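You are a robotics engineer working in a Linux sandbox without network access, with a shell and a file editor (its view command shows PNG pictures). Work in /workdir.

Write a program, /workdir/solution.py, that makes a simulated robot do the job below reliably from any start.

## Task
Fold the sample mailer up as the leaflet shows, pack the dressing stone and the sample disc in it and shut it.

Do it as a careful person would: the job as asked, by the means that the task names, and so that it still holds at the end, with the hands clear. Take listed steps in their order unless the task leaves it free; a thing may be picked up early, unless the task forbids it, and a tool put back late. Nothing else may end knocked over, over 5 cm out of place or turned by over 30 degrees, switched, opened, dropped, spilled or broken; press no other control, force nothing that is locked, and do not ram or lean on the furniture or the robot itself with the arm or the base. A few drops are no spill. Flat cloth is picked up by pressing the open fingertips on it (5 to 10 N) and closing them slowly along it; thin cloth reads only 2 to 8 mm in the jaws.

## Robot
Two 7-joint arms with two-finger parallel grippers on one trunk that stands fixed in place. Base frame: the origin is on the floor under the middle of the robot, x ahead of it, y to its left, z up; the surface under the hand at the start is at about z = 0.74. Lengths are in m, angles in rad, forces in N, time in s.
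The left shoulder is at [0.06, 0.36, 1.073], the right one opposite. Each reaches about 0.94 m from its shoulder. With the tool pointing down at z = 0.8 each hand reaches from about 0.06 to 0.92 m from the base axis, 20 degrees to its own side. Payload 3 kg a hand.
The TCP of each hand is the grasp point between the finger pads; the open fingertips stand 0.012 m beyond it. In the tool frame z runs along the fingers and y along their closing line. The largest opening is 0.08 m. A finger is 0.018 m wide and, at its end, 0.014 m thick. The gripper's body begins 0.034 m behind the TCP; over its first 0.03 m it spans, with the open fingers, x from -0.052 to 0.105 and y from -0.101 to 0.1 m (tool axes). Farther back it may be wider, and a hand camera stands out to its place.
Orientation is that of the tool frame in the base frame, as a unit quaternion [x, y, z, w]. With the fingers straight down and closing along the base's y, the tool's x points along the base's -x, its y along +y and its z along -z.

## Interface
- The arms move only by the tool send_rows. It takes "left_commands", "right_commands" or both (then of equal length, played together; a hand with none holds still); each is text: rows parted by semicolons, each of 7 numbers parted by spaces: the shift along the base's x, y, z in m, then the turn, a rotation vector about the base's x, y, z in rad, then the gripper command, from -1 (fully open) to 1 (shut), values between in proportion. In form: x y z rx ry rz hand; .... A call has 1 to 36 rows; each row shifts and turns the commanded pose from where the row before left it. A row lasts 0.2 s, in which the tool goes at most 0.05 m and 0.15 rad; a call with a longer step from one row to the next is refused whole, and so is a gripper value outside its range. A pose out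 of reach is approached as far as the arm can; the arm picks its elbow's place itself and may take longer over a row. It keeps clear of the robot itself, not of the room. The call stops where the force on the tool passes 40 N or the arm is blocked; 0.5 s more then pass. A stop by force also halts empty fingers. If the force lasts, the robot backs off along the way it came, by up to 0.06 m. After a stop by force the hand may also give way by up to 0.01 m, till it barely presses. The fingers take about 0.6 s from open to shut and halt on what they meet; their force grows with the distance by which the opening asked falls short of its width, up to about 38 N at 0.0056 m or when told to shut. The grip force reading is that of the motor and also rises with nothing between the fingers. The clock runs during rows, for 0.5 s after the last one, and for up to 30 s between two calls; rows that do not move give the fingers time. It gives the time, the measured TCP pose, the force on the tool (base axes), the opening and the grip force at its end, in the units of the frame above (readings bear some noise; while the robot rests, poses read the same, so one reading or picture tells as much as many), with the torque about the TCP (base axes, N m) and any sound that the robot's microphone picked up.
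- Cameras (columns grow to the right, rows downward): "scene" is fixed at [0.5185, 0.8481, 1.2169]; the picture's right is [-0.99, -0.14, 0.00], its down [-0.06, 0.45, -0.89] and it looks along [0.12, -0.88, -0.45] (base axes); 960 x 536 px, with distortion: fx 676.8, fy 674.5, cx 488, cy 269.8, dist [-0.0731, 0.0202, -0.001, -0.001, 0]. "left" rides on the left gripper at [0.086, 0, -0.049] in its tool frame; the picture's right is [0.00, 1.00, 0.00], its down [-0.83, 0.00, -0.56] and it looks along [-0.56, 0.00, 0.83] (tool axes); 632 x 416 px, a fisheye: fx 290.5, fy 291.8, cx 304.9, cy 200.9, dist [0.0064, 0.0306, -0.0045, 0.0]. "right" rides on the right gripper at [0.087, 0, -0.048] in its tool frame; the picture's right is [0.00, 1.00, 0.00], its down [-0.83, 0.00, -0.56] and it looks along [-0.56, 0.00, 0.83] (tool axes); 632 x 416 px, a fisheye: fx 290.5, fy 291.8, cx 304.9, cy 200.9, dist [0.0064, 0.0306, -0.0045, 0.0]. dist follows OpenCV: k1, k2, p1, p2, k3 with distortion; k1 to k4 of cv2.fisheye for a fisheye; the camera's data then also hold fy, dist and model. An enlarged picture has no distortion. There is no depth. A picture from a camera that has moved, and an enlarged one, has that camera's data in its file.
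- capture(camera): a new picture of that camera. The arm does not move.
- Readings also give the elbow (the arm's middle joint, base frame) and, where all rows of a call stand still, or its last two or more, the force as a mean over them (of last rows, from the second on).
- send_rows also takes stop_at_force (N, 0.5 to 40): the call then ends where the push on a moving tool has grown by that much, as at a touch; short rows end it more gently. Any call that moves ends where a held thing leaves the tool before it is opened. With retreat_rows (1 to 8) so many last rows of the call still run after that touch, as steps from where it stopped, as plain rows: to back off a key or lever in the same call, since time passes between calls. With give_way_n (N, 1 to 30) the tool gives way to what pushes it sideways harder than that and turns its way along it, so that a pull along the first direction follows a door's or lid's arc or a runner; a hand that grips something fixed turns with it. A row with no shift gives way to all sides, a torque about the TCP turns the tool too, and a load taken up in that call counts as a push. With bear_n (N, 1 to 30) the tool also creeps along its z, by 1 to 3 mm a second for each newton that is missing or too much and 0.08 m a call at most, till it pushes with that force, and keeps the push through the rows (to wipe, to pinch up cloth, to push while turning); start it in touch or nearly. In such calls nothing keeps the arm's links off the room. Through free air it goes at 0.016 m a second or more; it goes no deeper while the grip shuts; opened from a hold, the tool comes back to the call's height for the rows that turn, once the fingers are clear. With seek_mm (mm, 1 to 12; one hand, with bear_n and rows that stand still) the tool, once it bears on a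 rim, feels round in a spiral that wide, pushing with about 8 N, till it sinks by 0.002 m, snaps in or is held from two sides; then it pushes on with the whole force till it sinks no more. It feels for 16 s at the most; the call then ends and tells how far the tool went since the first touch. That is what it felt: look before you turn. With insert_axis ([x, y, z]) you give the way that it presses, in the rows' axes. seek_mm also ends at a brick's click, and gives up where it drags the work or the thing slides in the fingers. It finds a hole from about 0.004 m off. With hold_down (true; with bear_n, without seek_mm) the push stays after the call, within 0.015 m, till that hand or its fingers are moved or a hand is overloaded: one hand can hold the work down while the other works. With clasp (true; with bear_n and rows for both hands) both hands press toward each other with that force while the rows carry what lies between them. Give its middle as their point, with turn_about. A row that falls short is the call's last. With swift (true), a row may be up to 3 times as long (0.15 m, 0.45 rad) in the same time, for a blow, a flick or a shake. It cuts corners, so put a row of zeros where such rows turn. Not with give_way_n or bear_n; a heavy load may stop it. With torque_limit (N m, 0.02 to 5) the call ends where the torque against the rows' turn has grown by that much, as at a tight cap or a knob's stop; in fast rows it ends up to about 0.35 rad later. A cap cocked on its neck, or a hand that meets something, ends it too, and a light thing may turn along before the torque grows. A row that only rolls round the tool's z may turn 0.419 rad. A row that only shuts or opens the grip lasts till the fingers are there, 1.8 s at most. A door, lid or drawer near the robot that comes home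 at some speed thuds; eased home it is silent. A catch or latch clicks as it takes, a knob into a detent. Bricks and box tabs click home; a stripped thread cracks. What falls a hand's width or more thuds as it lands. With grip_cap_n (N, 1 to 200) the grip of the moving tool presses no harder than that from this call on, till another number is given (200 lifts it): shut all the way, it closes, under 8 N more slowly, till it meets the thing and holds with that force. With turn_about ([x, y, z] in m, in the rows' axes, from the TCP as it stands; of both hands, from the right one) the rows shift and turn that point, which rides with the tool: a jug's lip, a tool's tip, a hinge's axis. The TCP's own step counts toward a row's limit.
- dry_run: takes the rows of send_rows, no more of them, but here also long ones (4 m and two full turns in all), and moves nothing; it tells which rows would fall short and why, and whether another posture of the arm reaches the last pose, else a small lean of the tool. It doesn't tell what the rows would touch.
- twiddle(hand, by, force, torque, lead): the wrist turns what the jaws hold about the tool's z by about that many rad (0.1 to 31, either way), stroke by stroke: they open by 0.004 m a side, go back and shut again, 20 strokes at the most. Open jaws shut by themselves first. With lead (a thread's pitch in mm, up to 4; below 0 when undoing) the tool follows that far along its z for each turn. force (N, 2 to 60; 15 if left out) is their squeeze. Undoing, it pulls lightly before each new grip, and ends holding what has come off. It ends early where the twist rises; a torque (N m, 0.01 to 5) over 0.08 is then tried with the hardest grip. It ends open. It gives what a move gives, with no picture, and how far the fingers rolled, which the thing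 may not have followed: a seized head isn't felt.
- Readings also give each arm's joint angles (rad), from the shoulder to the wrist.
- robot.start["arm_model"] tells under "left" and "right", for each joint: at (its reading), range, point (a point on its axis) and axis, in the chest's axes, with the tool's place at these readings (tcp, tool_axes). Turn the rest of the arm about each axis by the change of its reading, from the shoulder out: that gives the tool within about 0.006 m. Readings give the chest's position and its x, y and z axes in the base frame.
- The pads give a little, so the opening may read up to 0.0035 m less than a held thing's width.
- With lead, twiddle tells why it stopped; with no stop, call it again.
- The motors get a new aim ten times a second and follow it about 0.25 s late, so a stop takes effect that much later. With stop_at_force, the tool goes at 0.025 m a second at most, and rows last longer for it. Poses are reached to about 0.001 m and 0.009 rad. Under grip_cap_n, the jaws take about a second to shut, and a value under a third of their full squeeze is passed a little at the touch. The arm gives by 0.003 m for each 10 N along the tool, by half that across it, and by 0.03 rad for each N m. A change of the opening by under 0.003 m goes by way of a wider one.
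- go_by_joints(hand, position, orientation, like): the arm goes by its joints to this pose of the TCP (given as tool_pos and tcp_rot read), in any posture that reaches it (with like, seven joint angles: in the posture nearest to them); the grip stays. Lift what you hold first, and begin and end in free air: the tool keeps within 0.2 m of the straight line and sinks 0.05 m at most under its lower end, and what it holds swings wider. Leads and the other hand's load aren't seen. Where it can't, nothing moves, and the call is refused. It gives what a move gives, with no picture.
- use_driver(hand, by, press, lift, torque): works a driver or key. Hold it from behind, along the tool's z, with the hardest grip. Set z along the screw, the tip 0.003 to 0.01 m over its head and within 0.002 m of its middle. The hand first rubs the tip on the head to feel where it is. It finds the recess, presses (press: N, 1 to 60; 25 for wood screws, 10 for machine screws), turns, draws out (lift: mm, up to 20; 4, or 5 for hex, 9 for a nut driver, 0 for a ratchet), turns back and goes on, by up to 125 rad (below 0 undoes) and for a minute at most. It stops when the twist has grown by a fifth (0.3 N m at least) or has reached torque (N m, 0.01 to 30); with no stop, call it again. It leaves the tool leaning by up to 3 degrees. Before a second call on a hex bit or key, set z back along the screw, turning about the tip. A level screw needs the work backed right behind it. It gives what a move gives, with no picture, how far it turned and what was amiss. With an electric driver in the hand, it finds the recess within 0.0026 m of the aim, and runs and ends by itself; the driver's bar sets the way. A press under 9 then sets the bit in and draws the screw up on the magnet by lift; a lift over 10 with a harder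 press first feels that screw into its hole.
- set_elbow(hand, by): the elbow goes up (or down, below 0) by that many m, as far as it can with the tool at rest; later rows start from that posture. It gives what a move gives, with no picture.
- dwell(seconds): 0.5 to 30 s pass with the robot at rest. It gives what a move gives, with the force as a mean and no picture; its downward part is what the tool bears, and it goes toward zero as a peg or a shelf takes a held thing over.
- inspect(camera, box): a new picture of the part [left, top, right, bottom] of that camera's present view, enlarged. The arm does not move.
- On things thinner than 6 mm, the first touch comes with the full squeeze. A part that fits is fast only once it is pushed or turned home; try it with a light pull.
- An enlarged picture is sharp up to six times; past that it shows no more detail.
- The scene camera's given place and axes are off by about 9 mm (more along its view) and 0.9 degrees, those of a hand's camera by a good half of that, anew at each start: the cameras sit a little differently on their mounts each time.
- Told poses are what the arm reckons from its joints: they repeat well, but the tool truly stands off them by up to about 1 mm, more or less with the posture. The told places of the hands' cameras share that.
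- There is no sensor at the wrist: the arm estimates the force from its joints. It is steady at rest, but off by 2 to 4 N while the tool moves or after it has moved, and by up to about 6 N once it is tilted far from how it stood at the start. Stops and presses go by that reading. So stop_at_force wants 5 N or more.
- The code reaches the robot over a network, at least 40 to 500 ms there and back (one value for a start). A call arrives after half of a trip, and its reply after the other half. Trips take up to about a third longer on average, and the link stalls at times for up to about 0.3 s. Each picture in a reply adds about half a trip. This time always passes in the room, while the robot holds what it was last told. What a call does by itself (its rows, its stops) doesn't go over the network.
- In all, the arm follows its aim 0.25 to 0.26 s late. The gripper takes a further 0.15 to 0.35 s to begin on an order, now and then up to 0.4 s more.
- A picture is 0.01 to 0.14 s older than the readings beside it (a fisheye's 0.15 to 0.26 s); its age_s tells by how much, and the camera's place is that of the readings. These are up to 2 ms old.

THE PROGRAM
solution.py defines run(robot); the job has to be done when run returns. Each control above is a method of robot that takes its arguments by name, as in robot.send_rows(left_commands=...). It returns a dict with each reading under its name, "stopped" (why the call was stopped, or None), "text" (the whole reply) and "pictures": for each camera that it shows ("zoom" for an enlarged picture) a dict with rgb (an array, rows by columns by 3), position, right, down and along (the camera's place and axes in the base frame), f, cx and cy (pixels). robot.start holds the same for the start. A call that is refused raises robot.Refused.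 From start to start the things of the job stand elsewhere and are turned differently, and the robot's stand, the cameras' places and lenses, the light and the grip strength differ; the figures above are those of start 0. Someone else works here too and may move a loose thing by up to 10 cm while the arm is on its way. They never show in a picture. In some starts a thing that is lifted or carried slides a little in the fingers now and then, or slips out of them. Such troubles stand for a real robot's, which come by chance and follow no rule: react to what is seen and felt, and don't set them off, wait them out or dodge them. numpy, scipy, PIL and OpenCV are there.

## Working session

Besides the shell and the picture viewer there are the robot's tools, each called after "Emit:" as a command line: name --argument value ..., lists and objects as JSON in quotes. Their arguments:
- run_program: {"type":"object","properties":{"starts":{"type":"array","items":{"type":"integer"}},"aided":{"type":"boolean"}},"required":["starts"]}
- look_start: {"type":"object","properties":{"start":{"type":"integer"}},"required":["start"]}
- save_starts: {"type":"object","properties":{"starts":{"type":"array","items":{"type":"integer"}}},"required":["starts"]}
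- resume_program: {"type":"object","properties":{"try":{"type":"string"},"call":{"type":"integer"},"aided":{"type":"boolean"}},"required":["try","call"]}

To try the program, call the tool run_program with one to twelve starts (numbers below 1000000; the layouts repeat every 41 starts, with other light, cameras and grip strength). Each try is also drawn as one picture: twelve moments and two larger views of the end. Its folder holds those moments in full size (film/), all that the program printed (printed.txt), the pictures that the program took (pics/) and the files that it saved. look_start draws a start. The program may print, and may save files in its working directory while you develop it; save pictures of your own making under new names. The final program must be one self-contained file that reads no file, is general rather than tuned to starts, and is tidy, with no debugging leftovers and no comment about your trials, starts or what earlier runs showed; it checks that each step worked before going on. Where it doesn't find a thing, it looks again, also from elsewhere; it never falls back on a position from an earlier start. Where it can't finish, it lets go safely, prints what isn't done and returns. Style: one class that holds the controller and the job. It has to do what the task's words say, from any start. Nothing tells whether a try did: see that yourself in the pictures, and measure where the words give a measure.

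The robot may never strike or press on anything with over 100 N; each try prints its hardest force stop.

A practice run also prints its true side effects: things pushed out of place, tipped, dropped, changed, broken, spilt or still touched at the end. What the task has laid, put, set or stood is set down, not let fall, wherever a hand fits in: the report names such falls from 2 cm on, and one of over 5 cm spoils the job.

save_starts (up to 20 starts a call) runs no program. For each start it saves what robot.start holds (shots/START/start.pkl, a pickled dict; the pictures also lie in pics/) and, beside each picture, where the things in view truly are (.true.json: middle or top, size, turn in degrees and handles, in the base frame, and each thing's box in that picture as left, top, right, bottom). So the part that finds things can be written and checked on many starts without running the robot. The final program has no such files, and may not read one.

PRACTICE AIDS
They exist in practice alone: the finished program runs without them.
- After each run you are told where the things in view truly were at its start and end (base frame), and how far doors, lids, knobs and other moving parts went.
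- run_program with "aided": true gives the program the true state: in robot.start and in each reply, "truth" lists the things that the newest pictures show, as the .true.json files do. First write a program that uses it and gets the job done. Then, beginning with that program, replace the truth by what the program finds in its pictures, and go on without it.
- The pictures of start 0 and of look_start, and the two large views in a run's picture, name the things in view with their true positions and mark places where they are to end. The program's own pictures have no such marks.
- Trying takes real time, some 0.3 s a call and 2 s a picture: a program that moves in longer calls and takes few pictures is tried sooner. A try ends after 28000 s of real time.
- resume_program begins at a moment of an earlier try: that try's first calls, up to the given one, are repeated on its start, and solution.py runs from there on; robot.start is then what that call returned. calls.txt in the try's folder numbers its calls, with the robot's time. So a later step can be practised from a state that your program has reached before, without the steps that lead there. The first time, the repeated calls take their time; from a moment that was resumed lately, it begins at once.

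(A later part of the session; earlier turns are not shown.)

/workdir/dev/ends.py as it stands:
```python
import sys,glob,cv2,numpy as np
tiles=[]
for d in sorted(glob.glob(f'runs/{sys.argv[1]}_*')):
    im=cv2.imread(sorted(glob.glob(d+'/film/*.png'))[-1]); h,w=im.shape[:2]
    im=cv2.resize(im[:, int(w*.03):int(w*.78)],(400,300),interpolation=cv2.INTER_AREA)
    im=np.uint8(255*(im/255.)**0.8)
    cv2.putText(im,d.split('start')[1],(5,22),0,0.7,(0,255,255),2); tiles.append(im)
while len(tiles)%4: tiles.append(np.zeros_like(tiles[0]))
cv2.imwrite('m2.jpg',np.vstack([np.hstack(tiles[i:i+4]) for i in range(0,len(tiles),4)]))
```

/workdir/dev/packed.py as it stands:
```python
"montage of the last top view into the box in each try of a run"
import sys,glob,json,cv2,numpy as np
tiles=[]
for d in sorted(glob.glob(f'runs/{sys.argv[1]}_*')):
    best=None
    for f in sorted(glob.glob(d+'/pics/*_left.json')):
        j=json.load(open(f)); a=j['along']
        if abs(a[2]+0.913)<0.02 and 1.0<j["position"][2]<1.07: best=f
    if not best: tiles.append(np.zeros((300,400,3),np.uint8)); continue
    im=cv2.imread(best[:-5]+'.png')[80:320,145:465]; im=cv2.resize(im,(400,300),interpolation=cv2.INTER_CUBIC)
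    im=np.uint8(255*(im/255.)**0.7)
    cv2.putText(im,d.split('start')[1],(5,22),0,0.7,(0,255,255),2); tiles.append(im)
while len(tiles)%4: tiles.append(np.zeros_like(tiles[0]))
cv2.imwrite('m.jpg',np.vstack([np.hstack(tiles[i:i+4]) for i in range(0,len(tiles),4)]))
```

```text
truly, at the start (base frame, m): sample mailer middle [0.655, -0.153, 0.741], turned 128.0 degrees; dressing stone middle [0.824, -0.355, 0.748], turned -138.0 degrees; sample mailer inside top [0.652, -0.155, 0.743], turned 128.0 degrees; sample disc middle [0.666, 0.231, 0.748], turned -96.0 degrees; sample mailer right front ear middle [0.651, -0.012, 0.741], turned to -0.0 degrees (shut 90.0, open 0.0); sample mailer right inner wall middle [0.538, -0.002, 0.741], turned to 0.0 degrees (shut 90.0, open 0.0); sample mailer right wall top middle [0.558, -0.028, 0.741], turned to 0.0 degrees (shut 90.0, open 0.0); sample mailer right outer wall middle [0.579, -0.055, 0.741], turned to -0.0 degrees (shut 90.0, open 0.0); sample mailer front wall middle [0.721, -0.101, 0.741], turned to 0.0 degrees (shut 90.0, open 0.0); sample mailer right back ear middle [0.52, -0.114, 0.741], turned to 0.0 degrees (shut 90.0, open 0.0)
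truly, at the end (base frame, m): sample mailer middle [0.53, -0.142, 0.741], turned -105.0 degrees; dressing stone middle [0.676, -0.46, 0.748], turned -138.0 degrees; sample mailer inside top [0.534, -0.143, 0.743], turned -105.0 degrees; sample disc middle [0.665, 0.459, 0.748], turned -96.0 degrees; sample mailer right lid wing middle [0.555, -0.257, 0.855], turned to -1.1 degrees (shut 90.0, open 0.0); sample mailer tuck flap middle [0.58, -0.156, 0.934], turned to 0.4 degrees (shut 90.0, open 0.0); sample mailer right inner wall middle [0.496, -0.272, 0.808], turned to 95.2 degrees (shut 90.0, open 0.0); sample mailer right wall top middle [0.493, -0.282, 0.78], turned to -16.3 degrees (shut 90.0, open 0.0); sample mailer lid middle [0.581, -0.156, 0.855], turned to -0.4 degrees (shut 90.0, open 0.0); sample mailer right front ear middle [0.472, -0.226, 0.773], turned to 77.0 degrees (shut 90.0, open 0.0); sample mailer right back ear middle [0.536, -0.237, 0.77], turned to 91.0 degrees (shut 90.0, open 0.0); sample mailer right outer wall middle [0.5, -0.256, 0.76], turned to 37.8 degrees (shut 90.0, open 0.0); sample mailer back wall middle [0.582, -0.156, 0.772], turned to 90.9 degrees (shut 90.0, open 0.0); sample mailer front wall middle [0.474, -0.128, 0.771], turned to 82.6 degrees (shut 90.0, open 0.0); sample mailer left lid wing middle [0.608, -0.055, 0.855], turned to 0.9 degrees (shut 90.0, open 0.0); sample mailer left wall top middle [0.553, -0.055, 0.803], turned to 82.4 degrees (shut 90.0, open 0.0)
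truly, parts that move: sample mailer right front ear turns from 90 (shut) to 0 (open) degrees: -0 at the start, -23.4 to 159.3 on the way, 77 at the end; sample mailer right inner wall turns from 90 (shut) to 0 (open) degrees: 0 at the start, 0 to 164.5 on the way, 95.2 at the end; sample mailer right wall top turns from 90 (shut) to 0 (open) degrees: 0 at the start, -61.7 to 86.2 on the way, -16.3 at the end; sample mailer right outer wall turns from 90 (shut) to 0 (open) degrees: -0 at the start, -0.7 to 87.5 on the way, 37.8 at the end; sample mailer front wall turns from 90 (shut) to 0 (open) degrees: 0 at the start, -2.3 to 146.6 on the way, 82.6 at the end; sample mailer right back ear turns from 90 (shut) to 0 (open) degrees: 0 at the start, -27.8 to 158.2 on the way, 91 at the end; sample mailer lid turns from 90 (shut) to 0 (open) degrees: -0 at the start, -0.5 to 1.2 on the way, -0.4 at the end; sample mailer back wall turns from 90 (shut) to 0 (open) degrees: -0 at the start, -0 to 148 on the way, 90.9 at the end
Setback: stopped in row 8 (right hand): the force on the tool passed its limit at 43 N (the readings are from after the stop); the commanded pose is now the measured one
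Setback: stopped in row 4 (right hand): the force on the tool passed its limit at 40 N (the readings are from after the stop); the commanded pose is now the measured one
Setback: stopped in row 4 (right hand): the force on the tool passed its limit at 40 N (the readings are from after the stop); the commanded pose is now the measured one
Setback: stopped in row 9 (right hand): the force on the tool passed its limit at 41 N (the readings are from after the stop); the commanded pose is now the measured one
Setback: stopped in row 4 (left hand): the force on the tool passed its limit at 45 N (the readings are from after the stop); the commanded pose is now the measured one
Not done: roll the right side over; lay the lid back; pack the stone; pack the disc; fold the left wing in; fold the right wing in; raise the lid; shut the lid

start 194: the program ran to its end; ended at 940 s after 388 calls; force stops 0; side effects: none; picture: runs/078_start194/film.png
truly, at the start (base frame, m): sample mailer middle [0.707, -0.086, 0.741], turned 116.0 degrees; dressing stone middle [0.596, -0.483, 0.748], turned 141.0 degrees; sample mailer inside top [0.703, -0.087, 0.743], turned 116.0 degrees; sample disc middle [0.521, 0.086, 0.748], turned -42.0 degrees; sample mailer right inner wall middle [0.622, 0.086, 0.741], turned to 0.0 degrees (shut 90.0, open 0.0); sample mailer right wall top middle [0.637, 0.056, 0.741], turned to 0.0 degrees (shut 90.0, open 0.0); sample mailer right outer wall middle [0.652, 0.026, 0.741], turned to -0.0 degrees (shut 90.0, open 0.0); sample mailer right front ear middle [0.731, 0.053, 0.741], turned to -0.0 degrees (shut 90.0, open 0.0); sample mailer right back ear middle [0.582, -0.02, 0.741], turned to 0.0 degrees (shut 90.0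, open 0.0); sample mailer tuck flap middle [0.486, -0.195, 0.741], turned to -0.0 degrees (shut 90.0, open 0.0); sample mailer left lid wing middle [0.602, -0.254, 0.741], turned to 0.0 degrees (shut 90.0, open 0.0); sample mailer right lid wing middle [0.51, -0.066, 0.741], turned to 0.0 degrees (shut 90.0, open 0.0); sample mailer lid middle [0.557, -0.16, 0.741], turned to -0.0 degrees (shut 90.0, open 0.0); sample mailer front wall middle [0.782, -0.048, 0.741], turned to 0.0 degrees (shut 90.0, open 0.0); sample mailer back wall middle [0.631, -0.123, 0.741], turned to -0.0 degrees (shut 90.0, open 0.0); sample mailer left back ear middle [0.683, -0.224, 0.741], turned to 0.0 degrees (shut 90.0, open 0.0)
truly, at the end (base frame, m): sample mailer right wall top middle [0.552, -0.091, 0.803], turned to 80.8 degrees (shut 90.0, open 0.0); sample mailer left wall top middle [0.559, 0.089, 0.803], turned to 81.6 degrees (shut 90.0, open 0.0); sample mailer right outer wall middle [0.552, -0.094, 0.772], turned to 89.6 degrees (shut 90.0, open 0.0); sample mailer left outer wall middle [0.559, 0.093, 0.772], turned to 89.6 degrees (shut 90.0, open 0.0); sample mailer right lid wing middle [0.552, -0.08, 0.78], turned to 95.9 degrees (shut 90.0, open 0.0); sample mailer right inner wall middle [0.552, -0.087, 0.774], turned to 98.5 degrees (shut 90.0, open 0.0); sample mailer left lid wing middle [0.559, 0.079, 0.78], turned to 95.1 degrees (shut 90.0, open 0.0); sample mailer lid middle [0.556, -0.001, 0.803], turned to 88.6 degrees (shut 90.0, open 0.0); sample mailer tuck flap middle [0.504, 0.001, 0.776], turned to 91.0 degrees (shut 90.0, open 0.0); sample mailer front wall middle [0.501, 0.001, 0.772], turned to 89.2 degrees (shut 90.0, open 0.0); sample mailer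 back wall middle [0.609, -0.003, 0.772], turned to 91.2 degrees (shut 90.0, open 0.0)
truly, parts that move: sample mailer right inner wall turns from 90 (shut) to 0 (open) degrees: 0 at the start, 0 to 107.7 on the way, 98.5 at the end; sample mailer right wall top turns from 90 (shut) to 0 (open) degrees: 0 at the start, -0.4 to 97.4 on the way, 80.8 at the end; sample mailer right outer wall turns from 90 (shut) to 0 (open) degrees: -0 at the start, -0.7 to 90.5 on the way, 89.6 at the end; sample mailer right front ear turns from 90 (shut) to 0 (open) degrees: -0 at the start, -24.4 to 159.8 on the way, 89.5 at the end; sample mailer right back ear turns from 90 (shut) to 0 (open) degrees: 0 at the start, -27.8 to 158.6 on the way, 89.5 at the end; sample mailer tuck flap turns from 90 (shut) to 0 (open) degrees: -0 at the start, -1.1 to 111.6 on the way, 91 at the end; sample mailer left lid wing turns from 90 (shut) to 0 (open) degrees: 0 at the start, 0 to 161.9 on the way, 95.1 at the end; sample mailer right lid wing turns from 90 (shut) to 0 (open) degrees: 0 at the start, 0 to 164.3 on the way, 95.9 at the end
The mailer is folded, packed and shut.

start 195: the program ran to its end; ended at 881 s after 411 calls; force stops 0; side effects: none; picture: runs/078_start195/film.png
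truly, at the start (base frame, m): sample mailer middle [0.57, -0.02, 0.741], turned -31.0 degrees; dressing stone middle [0.73, -0.441, 0.748], turned 174.0 degrees; sample mailer inside top [0.572, -0.017, 0.743], turned -31.0 degrees; sample disc middle [0.501, 0.313, 0.748], turned -148.0 degrees; sample mailer front wall middle [0.527, -0.093, 0.741], turned to 0.0 degrees (shut 90.0, open 0.0); sample mailer right front ear middle [0.625, -0.15, 0.741], turned to -0.0 degrees (shut 90.0, open 0.0); sample mailer left front ear middle [0.43, -0.034, 0.741], turned to -0.0 degrees (shut 90.0, open 0.0); sample mailer left lid wing middle [0.565, 0.177, 0.741], turned to 0.0 degrees (shut 90.0, open 0.0); sample mailer left back ear middle [0.514, 0.109, 0.741], turned to 0.0 degrees (shut 90.0, open 0.0); sample mailer left inner wall middle [0.405, 0.077, 0.741], turned to 0.0 degrees (shut 90.0, open 0.0); sample mailer left wall top middle [0.434, 0.06, 0.741], turned to -0.0 degrees (shut 90.0, open 0.0); sample mailer right outer wall middle [0.677, -0.083, 0.741], turned to -0.0 degrees (shut 90.0, open 0.0); sample mailer left outer wall middle [0.463, 0.043, 0.741], turned to -0.0 degrees (shut 90.0, open 0.0); sample mailer right wall top middle [0.706, -0.101, 0.741], turned to 0.0 degrees (shut 90.0, open 0.0); sample mailer lid middle [0.655, 0.124, 0.741], turned to -0.0 degrees (shut 90.0, open 0.0); sample mailer back wall middle [0.613, 0.053, 0.741], turned to -0.0 degrees (shut 90.0, open 0.0)
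truly, at the end (base frame, m): sample mailer right wall top middle [0.557, -0.094, 0.803], turned to 81.6 degrees (shut 90.0, open 0.0); sample mailer left wall top middle [0.567, 0.086, 0.803], turned to 82.0 degrees (shut 90.0, open 0.0); sample mailer right outer wall middle [0.557, -0.098, 0.772], turned to 89.6 degrees (shut 90.0, open 0.0); sample mailer right inner wall middle [0.557, -0.091, 0.774], turned to 97.6 degrees (shut 90.0, open 0.0); sample mailer left outer wall middle [0.567, 0.089, 0.772], turned to 89.6 degrees (shut 90.0, open 0.0); sample mailer lid middle [0.562, -0.004, 0.802], turned to 89.3 degrees (shut 90.0, open 0.0); sample mailer tuck flap middle [0.51, -0.001, 0.774], turned to 90.4 degrees (shut 90.0, open 0.0); sample mailer front wall middle [0.507, -0.001, 0.772], turned to 89.1 degrees (shut 90.0, open 0.0)
truly, parts that move: sample mailer front wall turns from 90 (shut) to 0 (open) degrees: 0 at the start, -3.8 to 146.7 on the way, 89.1 at the end; sample mailer right front ear turns from 90 (shut) to 0 (open) degrees: -0 at the start, -24 to 158.6 on the way, 89.5 at the end; sample mailer left front ear turns from 90 (shut) to 0 (open) degrees: -0 at the start, -24 to 159.8 on the way, 89.5 at the end; sample mailer left lid wing turns from 90 (shut) to 0 (open) degrees: 0 at the start, 0 to 163.9 on the way, 95.7 at the end; sample mailer left back ear turns from 90 (shut) to 0 (open) degrees: 0 at the start, -27.8 to 158.4 on the way, 89.5 at the end; sample mailer left inner wall turns from 90 (shut) to 0 (open) degrees: 0 at the start, 0 to 111.3 on the way, 97.3 at the end; sample mailer left wall top turns from 90 (shut) to 0 (open) degrees: -0 at the start, -0.3 to 97.7 on the way, 82 at the end; sample mailer right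 outer wall turns from 90 (shut) to 0 (open) degrees: -0 at the start, -0.3 to 90.5 on the way, 89.6 at the end
The mailer is folded, packed and shut.

start 196: the program ran to its end; ended at 923 s after 430 calls; force stops 1, the hardest at 41 N; side effects: none; picture: runs/078_start196/film.png
truly, at the start (base frame, m): sample mailer middle [0.561, -0.122, 0.741], turned -99.0 degrees; dressing stone middle [0.77, -0.335, 0.748], turned 152.0 degrees; sample mailer inside top [0.565, -0.122, 0.743], turned -99.0 degrees; sample disc middle [0.684, 0.196, 0.748], turned 62.0 degrees; sample mailer left inner wall middle [0.59, 0.067, 0.741], turned to 0.0 degrees (shut 90.0, open 0.0); sample mailer left wall top middle [0.585, 0.034, 0.741], turned to 0.0 degrees (shut 90.0, open 0.0); sample mailer left outer wall middle [0.58, 0.001, 0.741], turned to -0.0 degrees (shut 90.0, open 0.0); sample mailer left front ear middle [0.496, 0.003, 0.741], turned to -0.0 degrees (shut 90.0, open 0.0); sample mailer left back ear middle [0.66, -0.022, 0.741], turned to 0.0 degrees (shut 90.0, open 0.0); sample mailer left lid wing middle [0.743, -0.044, 0.741], turned to 0.0 degrees (shut 90.0, open 0.0); sample mailer front wall middle [0.478, -0.109, 0.741], turned to 0.0 degrees (shut 90.0, open 0.0)
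truly, at the end (base frame, m): sample mailer left wall top middle [0.574, 0.094, 0.803], turned to 83.5 degrees (shut 90.0, open 0.0); sample mailer right wall top middle [0.579, -0.087, 0.803], turned to 86.5 degrees (shut 90.0, open 0.0); sample mailer left outer wall middle [0.574, 0.097, 0.772], turned to 89.6 degrees (shut 90.0, open 0.0); sample mailer left lid wing middle [0.575, 0.084, 0.779], turned to 93.8 degrees (shut 90.0, open 0.0); sample mailer right outer wall middle [0.579, -0.09, 0.772], turned to 89.6 degrees (shut 90.0, open 0.0); sample mailer right inner wall middle [0.578, -0.083, 0.773], turned to 92.8 degrees (shut 90.0, open 0.0); sample mailer lid middle [0.577, 0.004, 0.801], turned to 90.2 degrees (shut 90.0, open 0.0); sample mailer tuck flap middle [0.525, 0.002, 0.773], turned to 89.4 degrees (shut 90.0, open 0.0); sample mailer front wall middle [0.522, 0.002, 0.772], turned to 89.4 degrees (shut 90.0, open 0.0); sample mailer back wall middle [0.63, 0.005, 0.772], turned to 91.0 degrees (shut 90.0, open 0.0)
truly, parts that move: sample mailer left inner wall turns from 90 (shut) to 0 (open) degrees: 0 at the start, 0 to 110.8 on the way, 95.8 at the end; sample mailer left wall top turns from 90 (shut) to 0 (open) degrees: 0 at the start, 0 to 97.6 on the way, 83.5 at the end; sample mailer left outer wall turns from 90 (shut) to 0 (open) degrees: -0 at the start, -0 to 90.5 on the way, 89.6 at the end; sample mailer left front ear turns from 90 (shut) to 0 (open) degrees: -0 at the start, -23.9 to 157.1 on the way, 89.5 at the end; sample mailer left back ear turns from 90 (shut) to 0 (open) degrees: 0 at the start, -27.9 to 162.3 on the way, 89.5 at the end; sample mailer left lid wing turns from 90 (shut) to 0 (open) degrees: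 0 at the start, 0 to 160.2 on the way, 93.8 at the end; sample mailer front wall turns from 90 (shut) to 0 (open) degrees: 0 at the start, -1.9 to 146.7 on the way, 89.4 at the end; sample mailer right outer wall turns from 90 (shut) to 0 (open) degrees: -0 at the start, -0.8 to 90.4 on the way, 89.6 at the end
Setback: stopped in row 8 (right hand): the force on the tool passed its limit at 41 N (the readings are from after the stop); the commanded pose is now the measured one
The mailer is folded, packed and shut.

start 197: the program ran to its end; ended at 868 s after 400 calls; force stops 0; side effects: none; picture: runs/078_start197/film.png
truly, at the start (base frame, m): sample mailer middle [0.567, -0.205, 0.741], turned -44.0 degrees; dressing stone middle [0.541, -0.441, 0.748], turned -133.0 degrees; sample mailer inside top [0.57, -0.202, 0.743], turned -44.0 degrees; sample disc middle [0.718, 0.094, 0.748], turned -13.0 degrees; sample mailer front wall middle [0.509, -0.265, 0.741], turned to 0.0 degrees (shut 90.0, open 0.0); sample mailer left front ear middle [0.428, -0.185, 0.741], turned to -0.0 degrees (shut 90.0, open 0.0); sample mailer right front ear middle [0.591, -0.344, 0.741], turned to -0.0 degrees (shut 90.0, open 0.0); sample mailer left outer wall middle [0.478, -0.118, 0.741], turned to -0.0 degrees (shut 90.0, open 0.0); sample mailer right outer wall middle [0.656, -0.291, 0.741], turned to -0.0 degrees (shut 90.0, open 0.0); sample mailer left wall top middle [0.454, -0.095, 0.741], turned to 0.0 degrees (shut 90.0, open 0.0); sample mailer right wall top middle [0.68, -0.315, 0.741], turned to 0.0 degrees (shut 90.0, open 0.0); sample mailer left inner wall middle [0.43, -0.072, 0.741], turned to 0.0 degrees (shut 90.0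, open 0.0); sample mailer right inner wall middle [0.704, -0.338, 0.741], turned to 0.0 degrees (shut 90.0, open 0.0); sample mailer back wall middle [0.626, -0.144, 0.741], turned to -0.0 degrees (shut 90.0, open 0.0); sample mailer left back ear middle [0.544, -0.066, 0.741], turned to 0.0 degrees (shut 90.0, open 0.0); sample mailer right back ear middle [0.707, -0.225, 0.741], turned to 0.0 degrees (shut 90.0, open 0.0)
truly, at the end (base frame, m): sample mailer middle [0.561, 0.003, 0.741], turned -92.0 degrees; sample mailer left wall top middle [0.564, 0.093, 0.803], turned to 82.8 degrees (shut 90.0, open 0.0); sample mailer right wall top middle [0.558, -0.088, 0.803], turned to 87.1 degrees (shut 90.0, open 0.0); sample mailer left outer wall middle [0.564, 0.096, 0.772], turned to 89.6 degrees (shut 90.0, open 0.0); sample mailer right outer wall middle [0.558, -0.091, 0.772], turned to 89.6 degrees (shut 90.0, open 0.0); sample mailer left lid wing middle [0.563, 0.083, 0.78], turned to 93.3 degrees (shut 90.0, open 0.0); sample mailer right lid wing middle [0.559, -0.077, 0.78], turned to 96.7 degrees (shut 90.0, open 0.0); sample mailer right inner wall middle [0.558, -0.084, 0.773], turned to 92.2 degrees (shut 90.0, open 0.0); sample mailer lid middle [0.561, 0.003, 0.802], turned to 89.2 degrees (shut 90.0, open 0.0); sample mailer tuck flap middle [0.509, 0.004, 0.775], turned to 90.4 degrees (shut 90.0, open 0.0); sample mailer front wall middle [0.506, 0.004, 0.772], turned to 89.1 degrees (shut 90.0, open 0.0)
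truly, parts that move: sample mailer front wall turns from 90 (shut) to 0 (open) degrees: 0 at the start, -3.1 to 147.1 on the way, 89.1 at the end; sample mailer left front ear turns from 90 (shut) to 0 (open) degrees: -0 at the start, -24.9 to 160 on the way, 89.5 at the end; sample mailer right front ear turns from 90 (shut) to 0 (open) degrees: -0 at the start, -24.9 to 161.2 on the way, 89.5 at the end; sample mailer left outer wall turns from 90 (shut) to 0 (open) degrees: -0 at the start, -0.7 to 90.5 on the way, 89.6 at the end; sample mailer right outer wall turns from 90 (shut) to 0 (open) degrees: -0 at the start, -0 to 90.6 on the way, 89.6 at the end; sample mailer left wall top turns from 90 (shut) to 0 (open) degrees: 0 at the start, -0.2 to 98 on the way, 82.8 at the end; sample mailer right wall top turns from 90 (shut) to 0 (open) degrees: 0 at the start, 0 to 97.4 on the way, 87.1 at the end; sample mailer left inner wall turns from 90 (shut) to 0 (open) degrees: 0 at the start, 0 to 110.7 on the way, 96.5 at the end
The mailer is folded, packed and shut.

start 198: the program ran to its end; ended at 886 s after 413 calls; force stops 0; side effects: none; picture: runs/078_start198/film.png
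truly, at the start (base frame, m): sample mailer middle [0.573, -0.143, 0.741], turned -14.0 degrees; dressing stone middle [0.711, -0.345, 0.748], turned 153.0 degrees; sample mailer inside top [0.574, -0.139, 0.743], turned -14.0 degrees; sample disc middle [0.465, 0.157, 0.748], turned 111.0 degrees; sample mailer front wall middle [0.552, -0.225, 0.741], turned to 0.0 degrees (shut 90.0, open 0.0); sample mailer left lid wing middle [0.514, 0.045, 0.741], turned to 0.0 degrees (shut 90.0, open 0.0); sample mailer tuck flap middle [0.634, 0.096, 0.741], turned to -0.0 degrees (shut 90.0, open 0.0); sample mailer lid middle [0.615, 0.019, 0.741], turned to -0.0 degrees (shut 90.0, open 0.0); sample mailer right front ear middle [0.662, -0.252, 0.741], turned to -0.0 degrees (shut 90.0, open 0.0); sample mailer left front ear middle [0.442, -0.195, 0.741], turned to -0.0 degrees (shut 90.0, open 0.0); sample mailer left back ear middle [0.483, -0.034, 0.741], turned to 0.0 degrees (shut 90.0, open 0.0); sample mailer back wall middle [0.594, -0.061, 0.741], turned to -0.0 degrees (shut 90.0, open 0.0); sample mailer right outer wall middle [0.693, -0.174, 0.741], turned to -0.0 degrees (shut 90.0, open 0.0); sample mailer left outer wall middle [0.453, -0.112, 0.741], turned to -0.0 degrees (shut 90.0, open 0.0); sample mailer right lid wing middle [0.716, -0.007, 0.741], turned to 0.0 degrees (shut 90.0, open 0.0); sample mailer right wall top middle [0.726, -0.183, 0.741], turned to 0.0 degrees (shut 90.0, open 0.0)
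truly, at the end (base frame, m): sample mailer middle [0.561, -0.003, 0.741], turned -92.0 degrees; sample mailer right wall top middle [0.559, -0.093, 0.803], turned to 81.8 degrees (shut 90.0, open 0.0); sample mailer left wall top middle [0.564, 0.088, 0.803], turned to 81.0 degrees (shut 90.0, open 0.0); sample mailer right outer wall middle [0.558, -0.096, 0.772], turned to 89.6 degrees (shut 90.0, open 0.0); sample mailer left outer wall middle [0.564, 0.091, 0.772], turned to 89.6 degrees (shut 90.0, open 0.0); sample mailer right inner wall middle [0.559, -0.089, 0.773], turned to 97.4 degrees (shut 90.0, open 0.0); sample mailer left lid wing middle [0.564, 0.077, 0.78], turned to 95.2 degrees (shut 90.0, open 0.0); sample mailer lid middle [0.562, -0.003, 0.802], turned to 89.2 degrees (shut 90.0, open 0.0); sample mailer tuck flap middle [0.51, -0.001, 0.775], turned to 90.4 degrees (shut 90.0, open 0.0); sample mailer front wall middle [0.507, -0.001, 0.772], turned to 89.1 degrees (shut 90.0, open 0.0)
truly, parts that move: sample mailer front wall turns from 90 (shut) to 0 (open) degrees: 0 at the start, -4.1 to 147.3 on the way, 89.1 at the end; sample mailer left lid wing turns from 90 (shut) to 0 (open) degrees: 0 at the start, 0 to 162.7 on the way, 95.2 at the end; sample mailer tuck flap turns from 90 (shut) to 0 (open) degrees: -0 at the start, -0.2 to 111.7 on the way, 90.4 at the end; sample mailer lid turns from 90 (shut) to 0 (open) degrees: -0 at the start, -107.2 to 89.2 on the way, 89.2 at the end; sample mailer right front ear turns from 90 (shut) to 0 (open) degrees: -0 at the start, -25.6 to 160.3 on the way, 89.5 at the end; sample mailer left front ear turns from 90 (shut) to 0 (open) degrees: -0 at the start, -25.6 to 160 on the way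, 89.5 at the end; sample mailer left back ear turns from 90 (shut) to 0 (open) degrees: 0 at the start, -34.9 to 162.2 on the way, 89.5 at the end; sample mailer back wall turns from 90 (shut) to 0 (open) degrees: -0 at the start, -0 to 149.8 on the way, 91.3 at the end
The mailer is folded, packed and shut.

start 199: the program ran to its end; ended at 950 s after 394 calls; force stops 0; side effects: none; picture: runs/078_start199/film.png
truly, at the start (base frame, m): sample mailer middle [0.613, -0.131, 0.741], turned -43.0 degrees; dressing stone middle [0.6, -0.474, 0.748], turned 94.0 degrees; sample mailer inside top [0.616, -0.129, 0.743], turned -43.0 degrees; sample disc middle [0.61, 0.292, 0.748], turned -60.0 degrees; sample mailer left lid wing middle [0.652, 0.062, 0.741], turned to 0.0 degrees (shut 90.0, open 0.0); sample mailer left back ear middle [0.587, 0.007, 0.741], turned to 0.0 degrees (shut 90.0, open 0.0); sample mailer lid middle [0.728, -0.01, 0.741], turned to -0.0 degrees (shut 90.0, open 0.0); sample mailer tuck flap middle [0.782, 0.048, 0.741], turned to -0.0 degrees (shut 90.0, open 0.0); sample mailer left wall top middle [0.498, -0.023, 0.741], turned to 0.0 degrees (shut 90.0, open 0.0); sample mailer back wall middle [0.671, -0.07, 0.741], turned to -0.0 degrees (shut 90.0, open 0.0); sample mailer left outer wall middle [0.523, -0.046, 0.741], turned to -0.0 degrees (shut 90.0, open 0.0); sample mailer left inner wall middle [0.474, 0.0, 0.741], turned to 0.0 degrees (shut 90.0, open 0.0); sample mailer front wall middle [0.555, -0.193, 0.741], turned to 0.0 degrees (shut 90.0, open 0.0); sample mailer right front ear middle [0.638, -0.27, 0.741], turned to -0.0 degrees (shut 90.0, open 0.0); sample mailer left front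 ear middle [0.473, -0.114, 0.741], turned to -0.0 degrees (shut 90.0, open 0.0); sample mailer right lid wing middle [0.804, -0.081, 0.741], turned to 0.0 degrees (shut 90.0, open 0.0)
truly, at the end (base frame, m): sample mailer left wall top middle [0.575, 0.092, 0.803], turned to 84.9 degrees (shut 90.0, open 0.0); sample mailer right wall top middle [0.571, -0.088, 0.803], turned to 81.7 degrees (shut 90.0, open 0.0); sample mailer left outer wall middle [0.575, 0.096, 0.772], turned to 89.6 degrees (shut 90.0, open 0.0); sample mailer right outer wall middle [0.571, -0.091, 0.772], turned to 89.6 degrees (shut 90.0, open 0.0); sample mailer right inner wall middle [0.571, -0.084, 0.774], turned to 97.5 degrees (shut 90.0, open 0.0); sample mailer lid middle [0.573, 0.002, 0.801], turned to 90.0 degrees (shut 90.0, open 0.0); sample mailer front wall middle [0.519, 0.003, 0.772], turned to 89.2 degrees (shut 90.0, open 0.0)
truly, parts that move: sample mailer left lid wing turns from 90 (shut) to 0 (open) degrees: 0 at the start, -0.1 to 160.1 on the way, 93.9 at the end; sample mailer left back ear turns from 90 (shut) to 0 (open) degrees: 0 at the start, -29.3 to 162.2 on the way, 89.5 at the end; sample mailer lid turns from 90 (shut) to 0 (open) degrees: -0 at the start, -109 to 90 on the way, 90 at the end; sample mailer tuck flap turns from 90 (shut) to 0 (open) degrees: -0 at the start, -1 to 111.3 on the way, 89.6 at the end; sample mailer left wall top turns from 90 (shut) to 0 (open) degrees: 0 at the start, -0.4 to 97.8 on the way, 84.9 at the end; sample mailer back wall turns from 90 (shut) to 0 (open) degrees: -0 at the start, -0 to 148.5 on the way, 91.1 at the end; sample mailer left outer wall turns from 90 (shut) to 0 (open) degrees: -0 at the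 start, -0.7 to 90.6 on the way, 89.6 at the end; sample mailer left inner wall turns from 90 (shut) to 0 (open) degrees: 0 at the start, 0 to 111 on the way, 94.4 at the end
The mailer is folded, packed and shut.

start 200: the program ran to its end; ended at 888 s after 406 calls; force stops 1, the hardest at 40 N; side effects: none; picture: runs/078_start200/film.png
truly, at the start (base frame, m): sample mailer middle [0.525, -0.096, 0.741], turned -126.0 degrees; dressing stone middle [0.518, -0.416, 0.748], turned 113.0 degrees; sample mailer inside top [0.528, -0.098, 0.743], turned -126.0 degrees; sample disc middle [0.507, 0.195, 0.748], turned 81.0 degrees; sample mailer right lid wing middle [0.599, -0.279, 0.741], turned to 0.0 degrees (shut 90.0, open 0.0); sample mailer left front ear middle [0.525, 0.045, 0.741], turned to -0.0 degrees (shut 90.0, open 0.0); sample mailer left inner wall middle [0.637, 0.059, 0.741], turned to 0.0 degrees (shut 90.0, open 0.0); sample mailer left wall top middle [0.618, 0.032, 0.741], turned to 0.0 degrees (shut 90.0, open 0.0); sample mailer left outer wall middle [0.598, 0.005, 0.741], turned to -0.0 degrees (shut 90.0, open 0.0); sample mailer right back ear middle [0.525, -0.236, 0.741], turned to 0.0 degrees (shut 90.0, open 0.0); sample mailer tuck flap middle [0.724, -0.241, 0.741], turned to -0.0 degrees (shut 90.0, open 0.0); sample mailer lid middle [0.66, -0.194, 0.741], turned to -0.0 degrees (shut 90.0, open 0.0); sample mailer left back ear middle [0.659, -0.053, 0.741], turned to 0.0 degrees (shut 90.0, open 0.0); sample mailer front wall middle [0.457, -0.046, 0.741], turned to 0.0 degrees (shut 90.0, open 0.0); sample mailer back wall middle [0.593, -0.146, 0.741], turned to -0.0 degrees (shut 90.0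, open 0.0); sample mailer right wall top middle [0.432, -0.223, 0.741], turned to 0.0 degrees (shut 90.0, open 0.0)
truly, at the end (base frame, m): sample mailer middle [0.56, -0.002, 0.741], turned -91.0 degrees; sample mailer right wall top middle [0.558, -0.092, 0.803], turned to 81.5 degrees (shut 90.0, open 0.0); sample mailer left wall top middle [0.563, 0.088, 0.803], turned to 84.1 degrees (shut 90.0, open 0.0); sample mailer right outer wall middle [0.558, -0.095, 0.772], turned to 89.6 degrees (shut 90.0, open 0.0); sample mailer right lid wing middle [0.559, -0.082, 0.78], turned to 94.5 degrees (shut 90.0, open 0.0); sample mailer right inner wall middle [0.558, -0.088, 0.774], turned to 97.8 degrees (shut 90.0, open 0.0); sample mailer left outer wall middle [0.563, 0.092, 0.772], turned to 89.6 degrees (shut 90.0, open 0.0); sample mailer left lid wing middle [0.563, 0.078, 0.78], turned to 95.0 degrees (shut 90.0, open 0.0); sample mailer lid middle [0.561, -0.002, 0.802], turned to 89.6 degrees (shut 90.0, open 0.0); sample mailer tuck flap middle [0.509, -0.001, 0.774], turned to 90.0 degrees (shut 90.0, open 0.0); sample mailer front wall middle [0.506, 0.0, 0.772], turned to 89.3 degrees (shut 90.0, open 0.0); sample mailer back wall middle [0.614, -0.003, 0.772], turned to 91.0 degrees (shut 90.0, open 0.0)
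truly, parts that move: sample mailer right lid wing turns from 90 (shut) to 0 (open) degrees: 0 at the start, 0 to 161.6 on the way, 94.5 at the end; sample mailer left front ear turns from 90 (shut) to 0 (open) degrees: -0 at the start, -24.7 to 159.9 on the way, 89.5 at the end; sample mailer left inner wall turns from 90 (shut) to 0 (open) degrees: 0 at the start, 0 to 110.4 on the way, 95.2 at the end; sample mailer left wall top turns from 90 (shut) to 0 (open) degrees: 0 at the start, 0 to 98 on the way, 84.1 at the end; sample mailer left outer wall turns from 90 (shut) to 0 (open) degrees: -0 at the start, -0 to 90.6 on the way, 89.6 at the end; sample mailer right back ear turns from 90 (shut) to 0 (open) degrees: 0 at the start, -29.4 to 158.1 on the way, 89.5 at the end; sample mailer tuck flap turns from 90 (shut) to 0 (open) degrees: -0 at the start, -0.2 to 111.2 on the way, 90 at the end; sample mailer lid turns from 90 (shut) to 0 (open) degrees: -0 at the start, -108.9 to 89.7 on the way, 89.6 at the end
The mailer is folded, packed and shut.

start 201: the program ran to its end; ended at 911 s after 408 calls; force stops 1, the hardest at 40 N; side effects: none; picture: runs/078_start201/film.png
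truly, at the start (base frame, m): sample mailer middle [0.671, -0.065, 0.741], turned 112.0 degrees; dressing stone middle [0.676, -0.407, 0.748], turned 128.0 degrees; sample mailer inside top [0.667, -0.066, 0.743], turned 112.0 degrees; sample disc middle [0.615, 0.223, 0.748], turned -119.0 degrees; sample mailer left lid wing middle [0.554, -0.224, 0.741], turned to 0.0 degrees (shut 90.0, open 0.0); sample mailer right inner wall middle [0.6, 0.113, 0.741], turned to 0.0 degrees (shut 90.0, open 0.0); sample mailer right wall top middle [0.612, 0.082, 0.741], turned to 0.0 degrees (shut 90.0, open 0.0); sample mailer tuck flap middle [0.442, -0.156, 0.741], turned to -0.0 degrees (shut 90.0, open 0.0); sample mailer right outer wall middle [0.625, 0.051, 0.741], turned to -0.0 degrees (shut 90.0, open 0.0); sample mailer right back ear middle [0.551, 0.01, 0.741], turned to 0.0 degrees (shut 90.0, open 0.0); sample mailer lid middle [0.515, -0.127, 0.741], turned to -0.0 degrees (shut 90.0, open 0.0); sample mailer left back ear middle [0.636, -0.201, 0.741], turned to 0.0 degrees (shut 90.0, open 0.0); sample mailer right lid wing middle [0.476, -0.03, 0.741], turned to 0.0 degrees (shut 90.0, open 0.0); sample mailer right front ear middle [0.706, 0.072, 0.741], turned to -0.0 degrees (shut 90.0, open 0.0); sample mailer back wall middle [0.592, -0.096, 0.741], turned to -0.0 degrees (shut 90.0, open 0.0); sample mailer left wall top middle [0.729, -0.211, 0.741], turned to 0.0 degrees (shut 90.0, open 0.0)
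truly, at the end (base frame, m): sample mailer right wall top middle [0.57, -0.095, 0.803], turned to 83.9 degrees (shut 90.0, open 0.0); sample mailer left wall top middle [0.571, 0.086, 0.803], turned to 83.1 degrees (shut 90.0, open 0.0); sample mailer right outer wall middle [0.57, -0.098, 0.772], turned to 89.6 degrees (shut 90.0, open 0.0); sample mailer right lid wing middle [0.57, -0.085, 0.78], turned to 94.8 degrees (shut 90.0, open 0.0); sample mailer right inner wall middle [0.57, -0.091, 0.773], turned to 95.4 degrees (shut 90.0, open 0.0); sample mailer left outer wall middle [0.572, 0.089, 0.772], turned to 89.6 degrees (shut 90.0, open 0.0); sample mailer left inner wall middle [0.571, 0.082, 0.773], turned to 96.2 degrees (shut 90.0, open 0.0); sample mailer lid middle [0.571, -0.005, 0.802], turned to 89.8 degrees (shut 90.0, open 0.0); sample mailer tuck flap middle [0.519, -0.004, 0.774], turned to 89.8 degrees (shut 90.0, open 0.0); sample mailer front wall middle [0.516, -0.004, 0.772], turned to 89.5 degrees (shut 90.0, open 0.0); sample mailer back wall middle [0.624, -0.005, 0.772], turned to 90.8 degrees (shut 90.0, open 0.0)
truly, parts that move: sample mailer left lid wing turns from 90 (shut) to 0 (open) degrees: 0 at the start, 0 to 161.7 on the way, 94.5 at the end; sample mailer right inner wall turns from 90 (shut) to 0 (open) degrees: 0 at the start, 0 to 109.7 on the way, 95.4 at the end; sample mailer right wall top turns from 90 (shut) to 0 (open) degrees: 0 at the start, -0.4 to 98.1 on the way, 83.9 at the end; sample mailer tuck flap turns from 90 (shut) to 0 (open) degrees: -0 at the start, -2.8 to 111.2 on the way, 89.8 at the end; sample mailer right outer wall turns from 90 (shut) to 0 (open) degrees: -0 at the start, -0.9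 to 90.5 on the way, 89.6 at the end; sample mailer right back ear turns from 90 (shut) to 0 (open) degrees: 0 at the start, -28.6 to 159.2 on the way, 89.5 at the end; sample mailer lid turns from 90 (shut) to 0 (open) degrees: -0 at the start, -108.1 to 89.8 on the way, 89.8 at the end; sample mailer left back ear turns from 90 (shut) to 0 (open) degrees: 0 at the start, -28.6 to 160.6 on the way, 89.5 at the end
The mailer is folded, packed and shut.
```

```bash
cd /workdir; for d in runs/078_*; do echo "$d: $(cut -c1-110 $d/printed.txt | tr '\n' '|')"; done; python3 dev/packed.py 078; python3 dev/ends.py 078
```

```text
runs/078_start190: Setback: stopped in row 13 (right hand): the held thing left the tool; the commanded pose is now the measured |The mailer is folded, packed and shut.|
runs/078_start191: The mailer is folded, packed and shut.|
runs/078_start192: The mailer is folded, packed and shut.|
runs/078_start193: Setback: stopped in row 8 (right hand): the force on the tool passed its limit at 43 N (the readings are from |Setback: stopped in row 4 (right hand): the force on the tool passed its limit at 40 N (the readings are from |Setback: stopped in row 4 (right hand): the force on the tool passed its limit at 40 N (the readings are from |Setback: stopped in row 9 (right hand): the force on the tool passed its limit at 41 N (the readings are from |Setback: stopped in row 4 (left hand): the force on the tool passed its limit at 45 N (the readings are from a|Not done: roll the right side over; lay the lid back; pack the stone; pack the disc; fold the left wing in; fo|
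runs/078_start194: The mailer is folded, packed and shut.|
runs/078_start195: The mailer is folded, packed and shut.|
runs/078_start196: Setback: stopped in row 8 (right hand): the force on the tool passed its limit at 41 N (the readings are from |The mailer is folded, packed and shut.|
runs/078_start197: The mailer is folded, packed and shut.|
runs/078_start198: The mailer is folded, packed and shut.|
runs/078_start199: The mailer is folded, packed and shut.|
runs/078_start200: The mailer is folded, packed and shut.|
runs/078_start201: The mailer is folded, packed and shut.|
```

```bash
cd /workdir && ls && cmp solution.py dev/solution_078.py && echo same && ls runs | tail -15 && wc -l solution.py && python3 dev/packed.py 078 && python3 dev/ends.py 078
```

```text
__pycache__
dev
dump.py
final.sh
geo.py
last.sh
lg.sh
m.jpg
m2.jpg
mk.sh
mont.py
pics
runs
seg.sh
shots
solution.py
src
start0
sum.sh
same
076_start189
076_start61
077_start140
078_start190
078_start191
078_start192
078_start193
078_start194
078_start195
078_start196
078_start197
078_start198
078_start199
078_start200
078_start201
1346 solution.py
```

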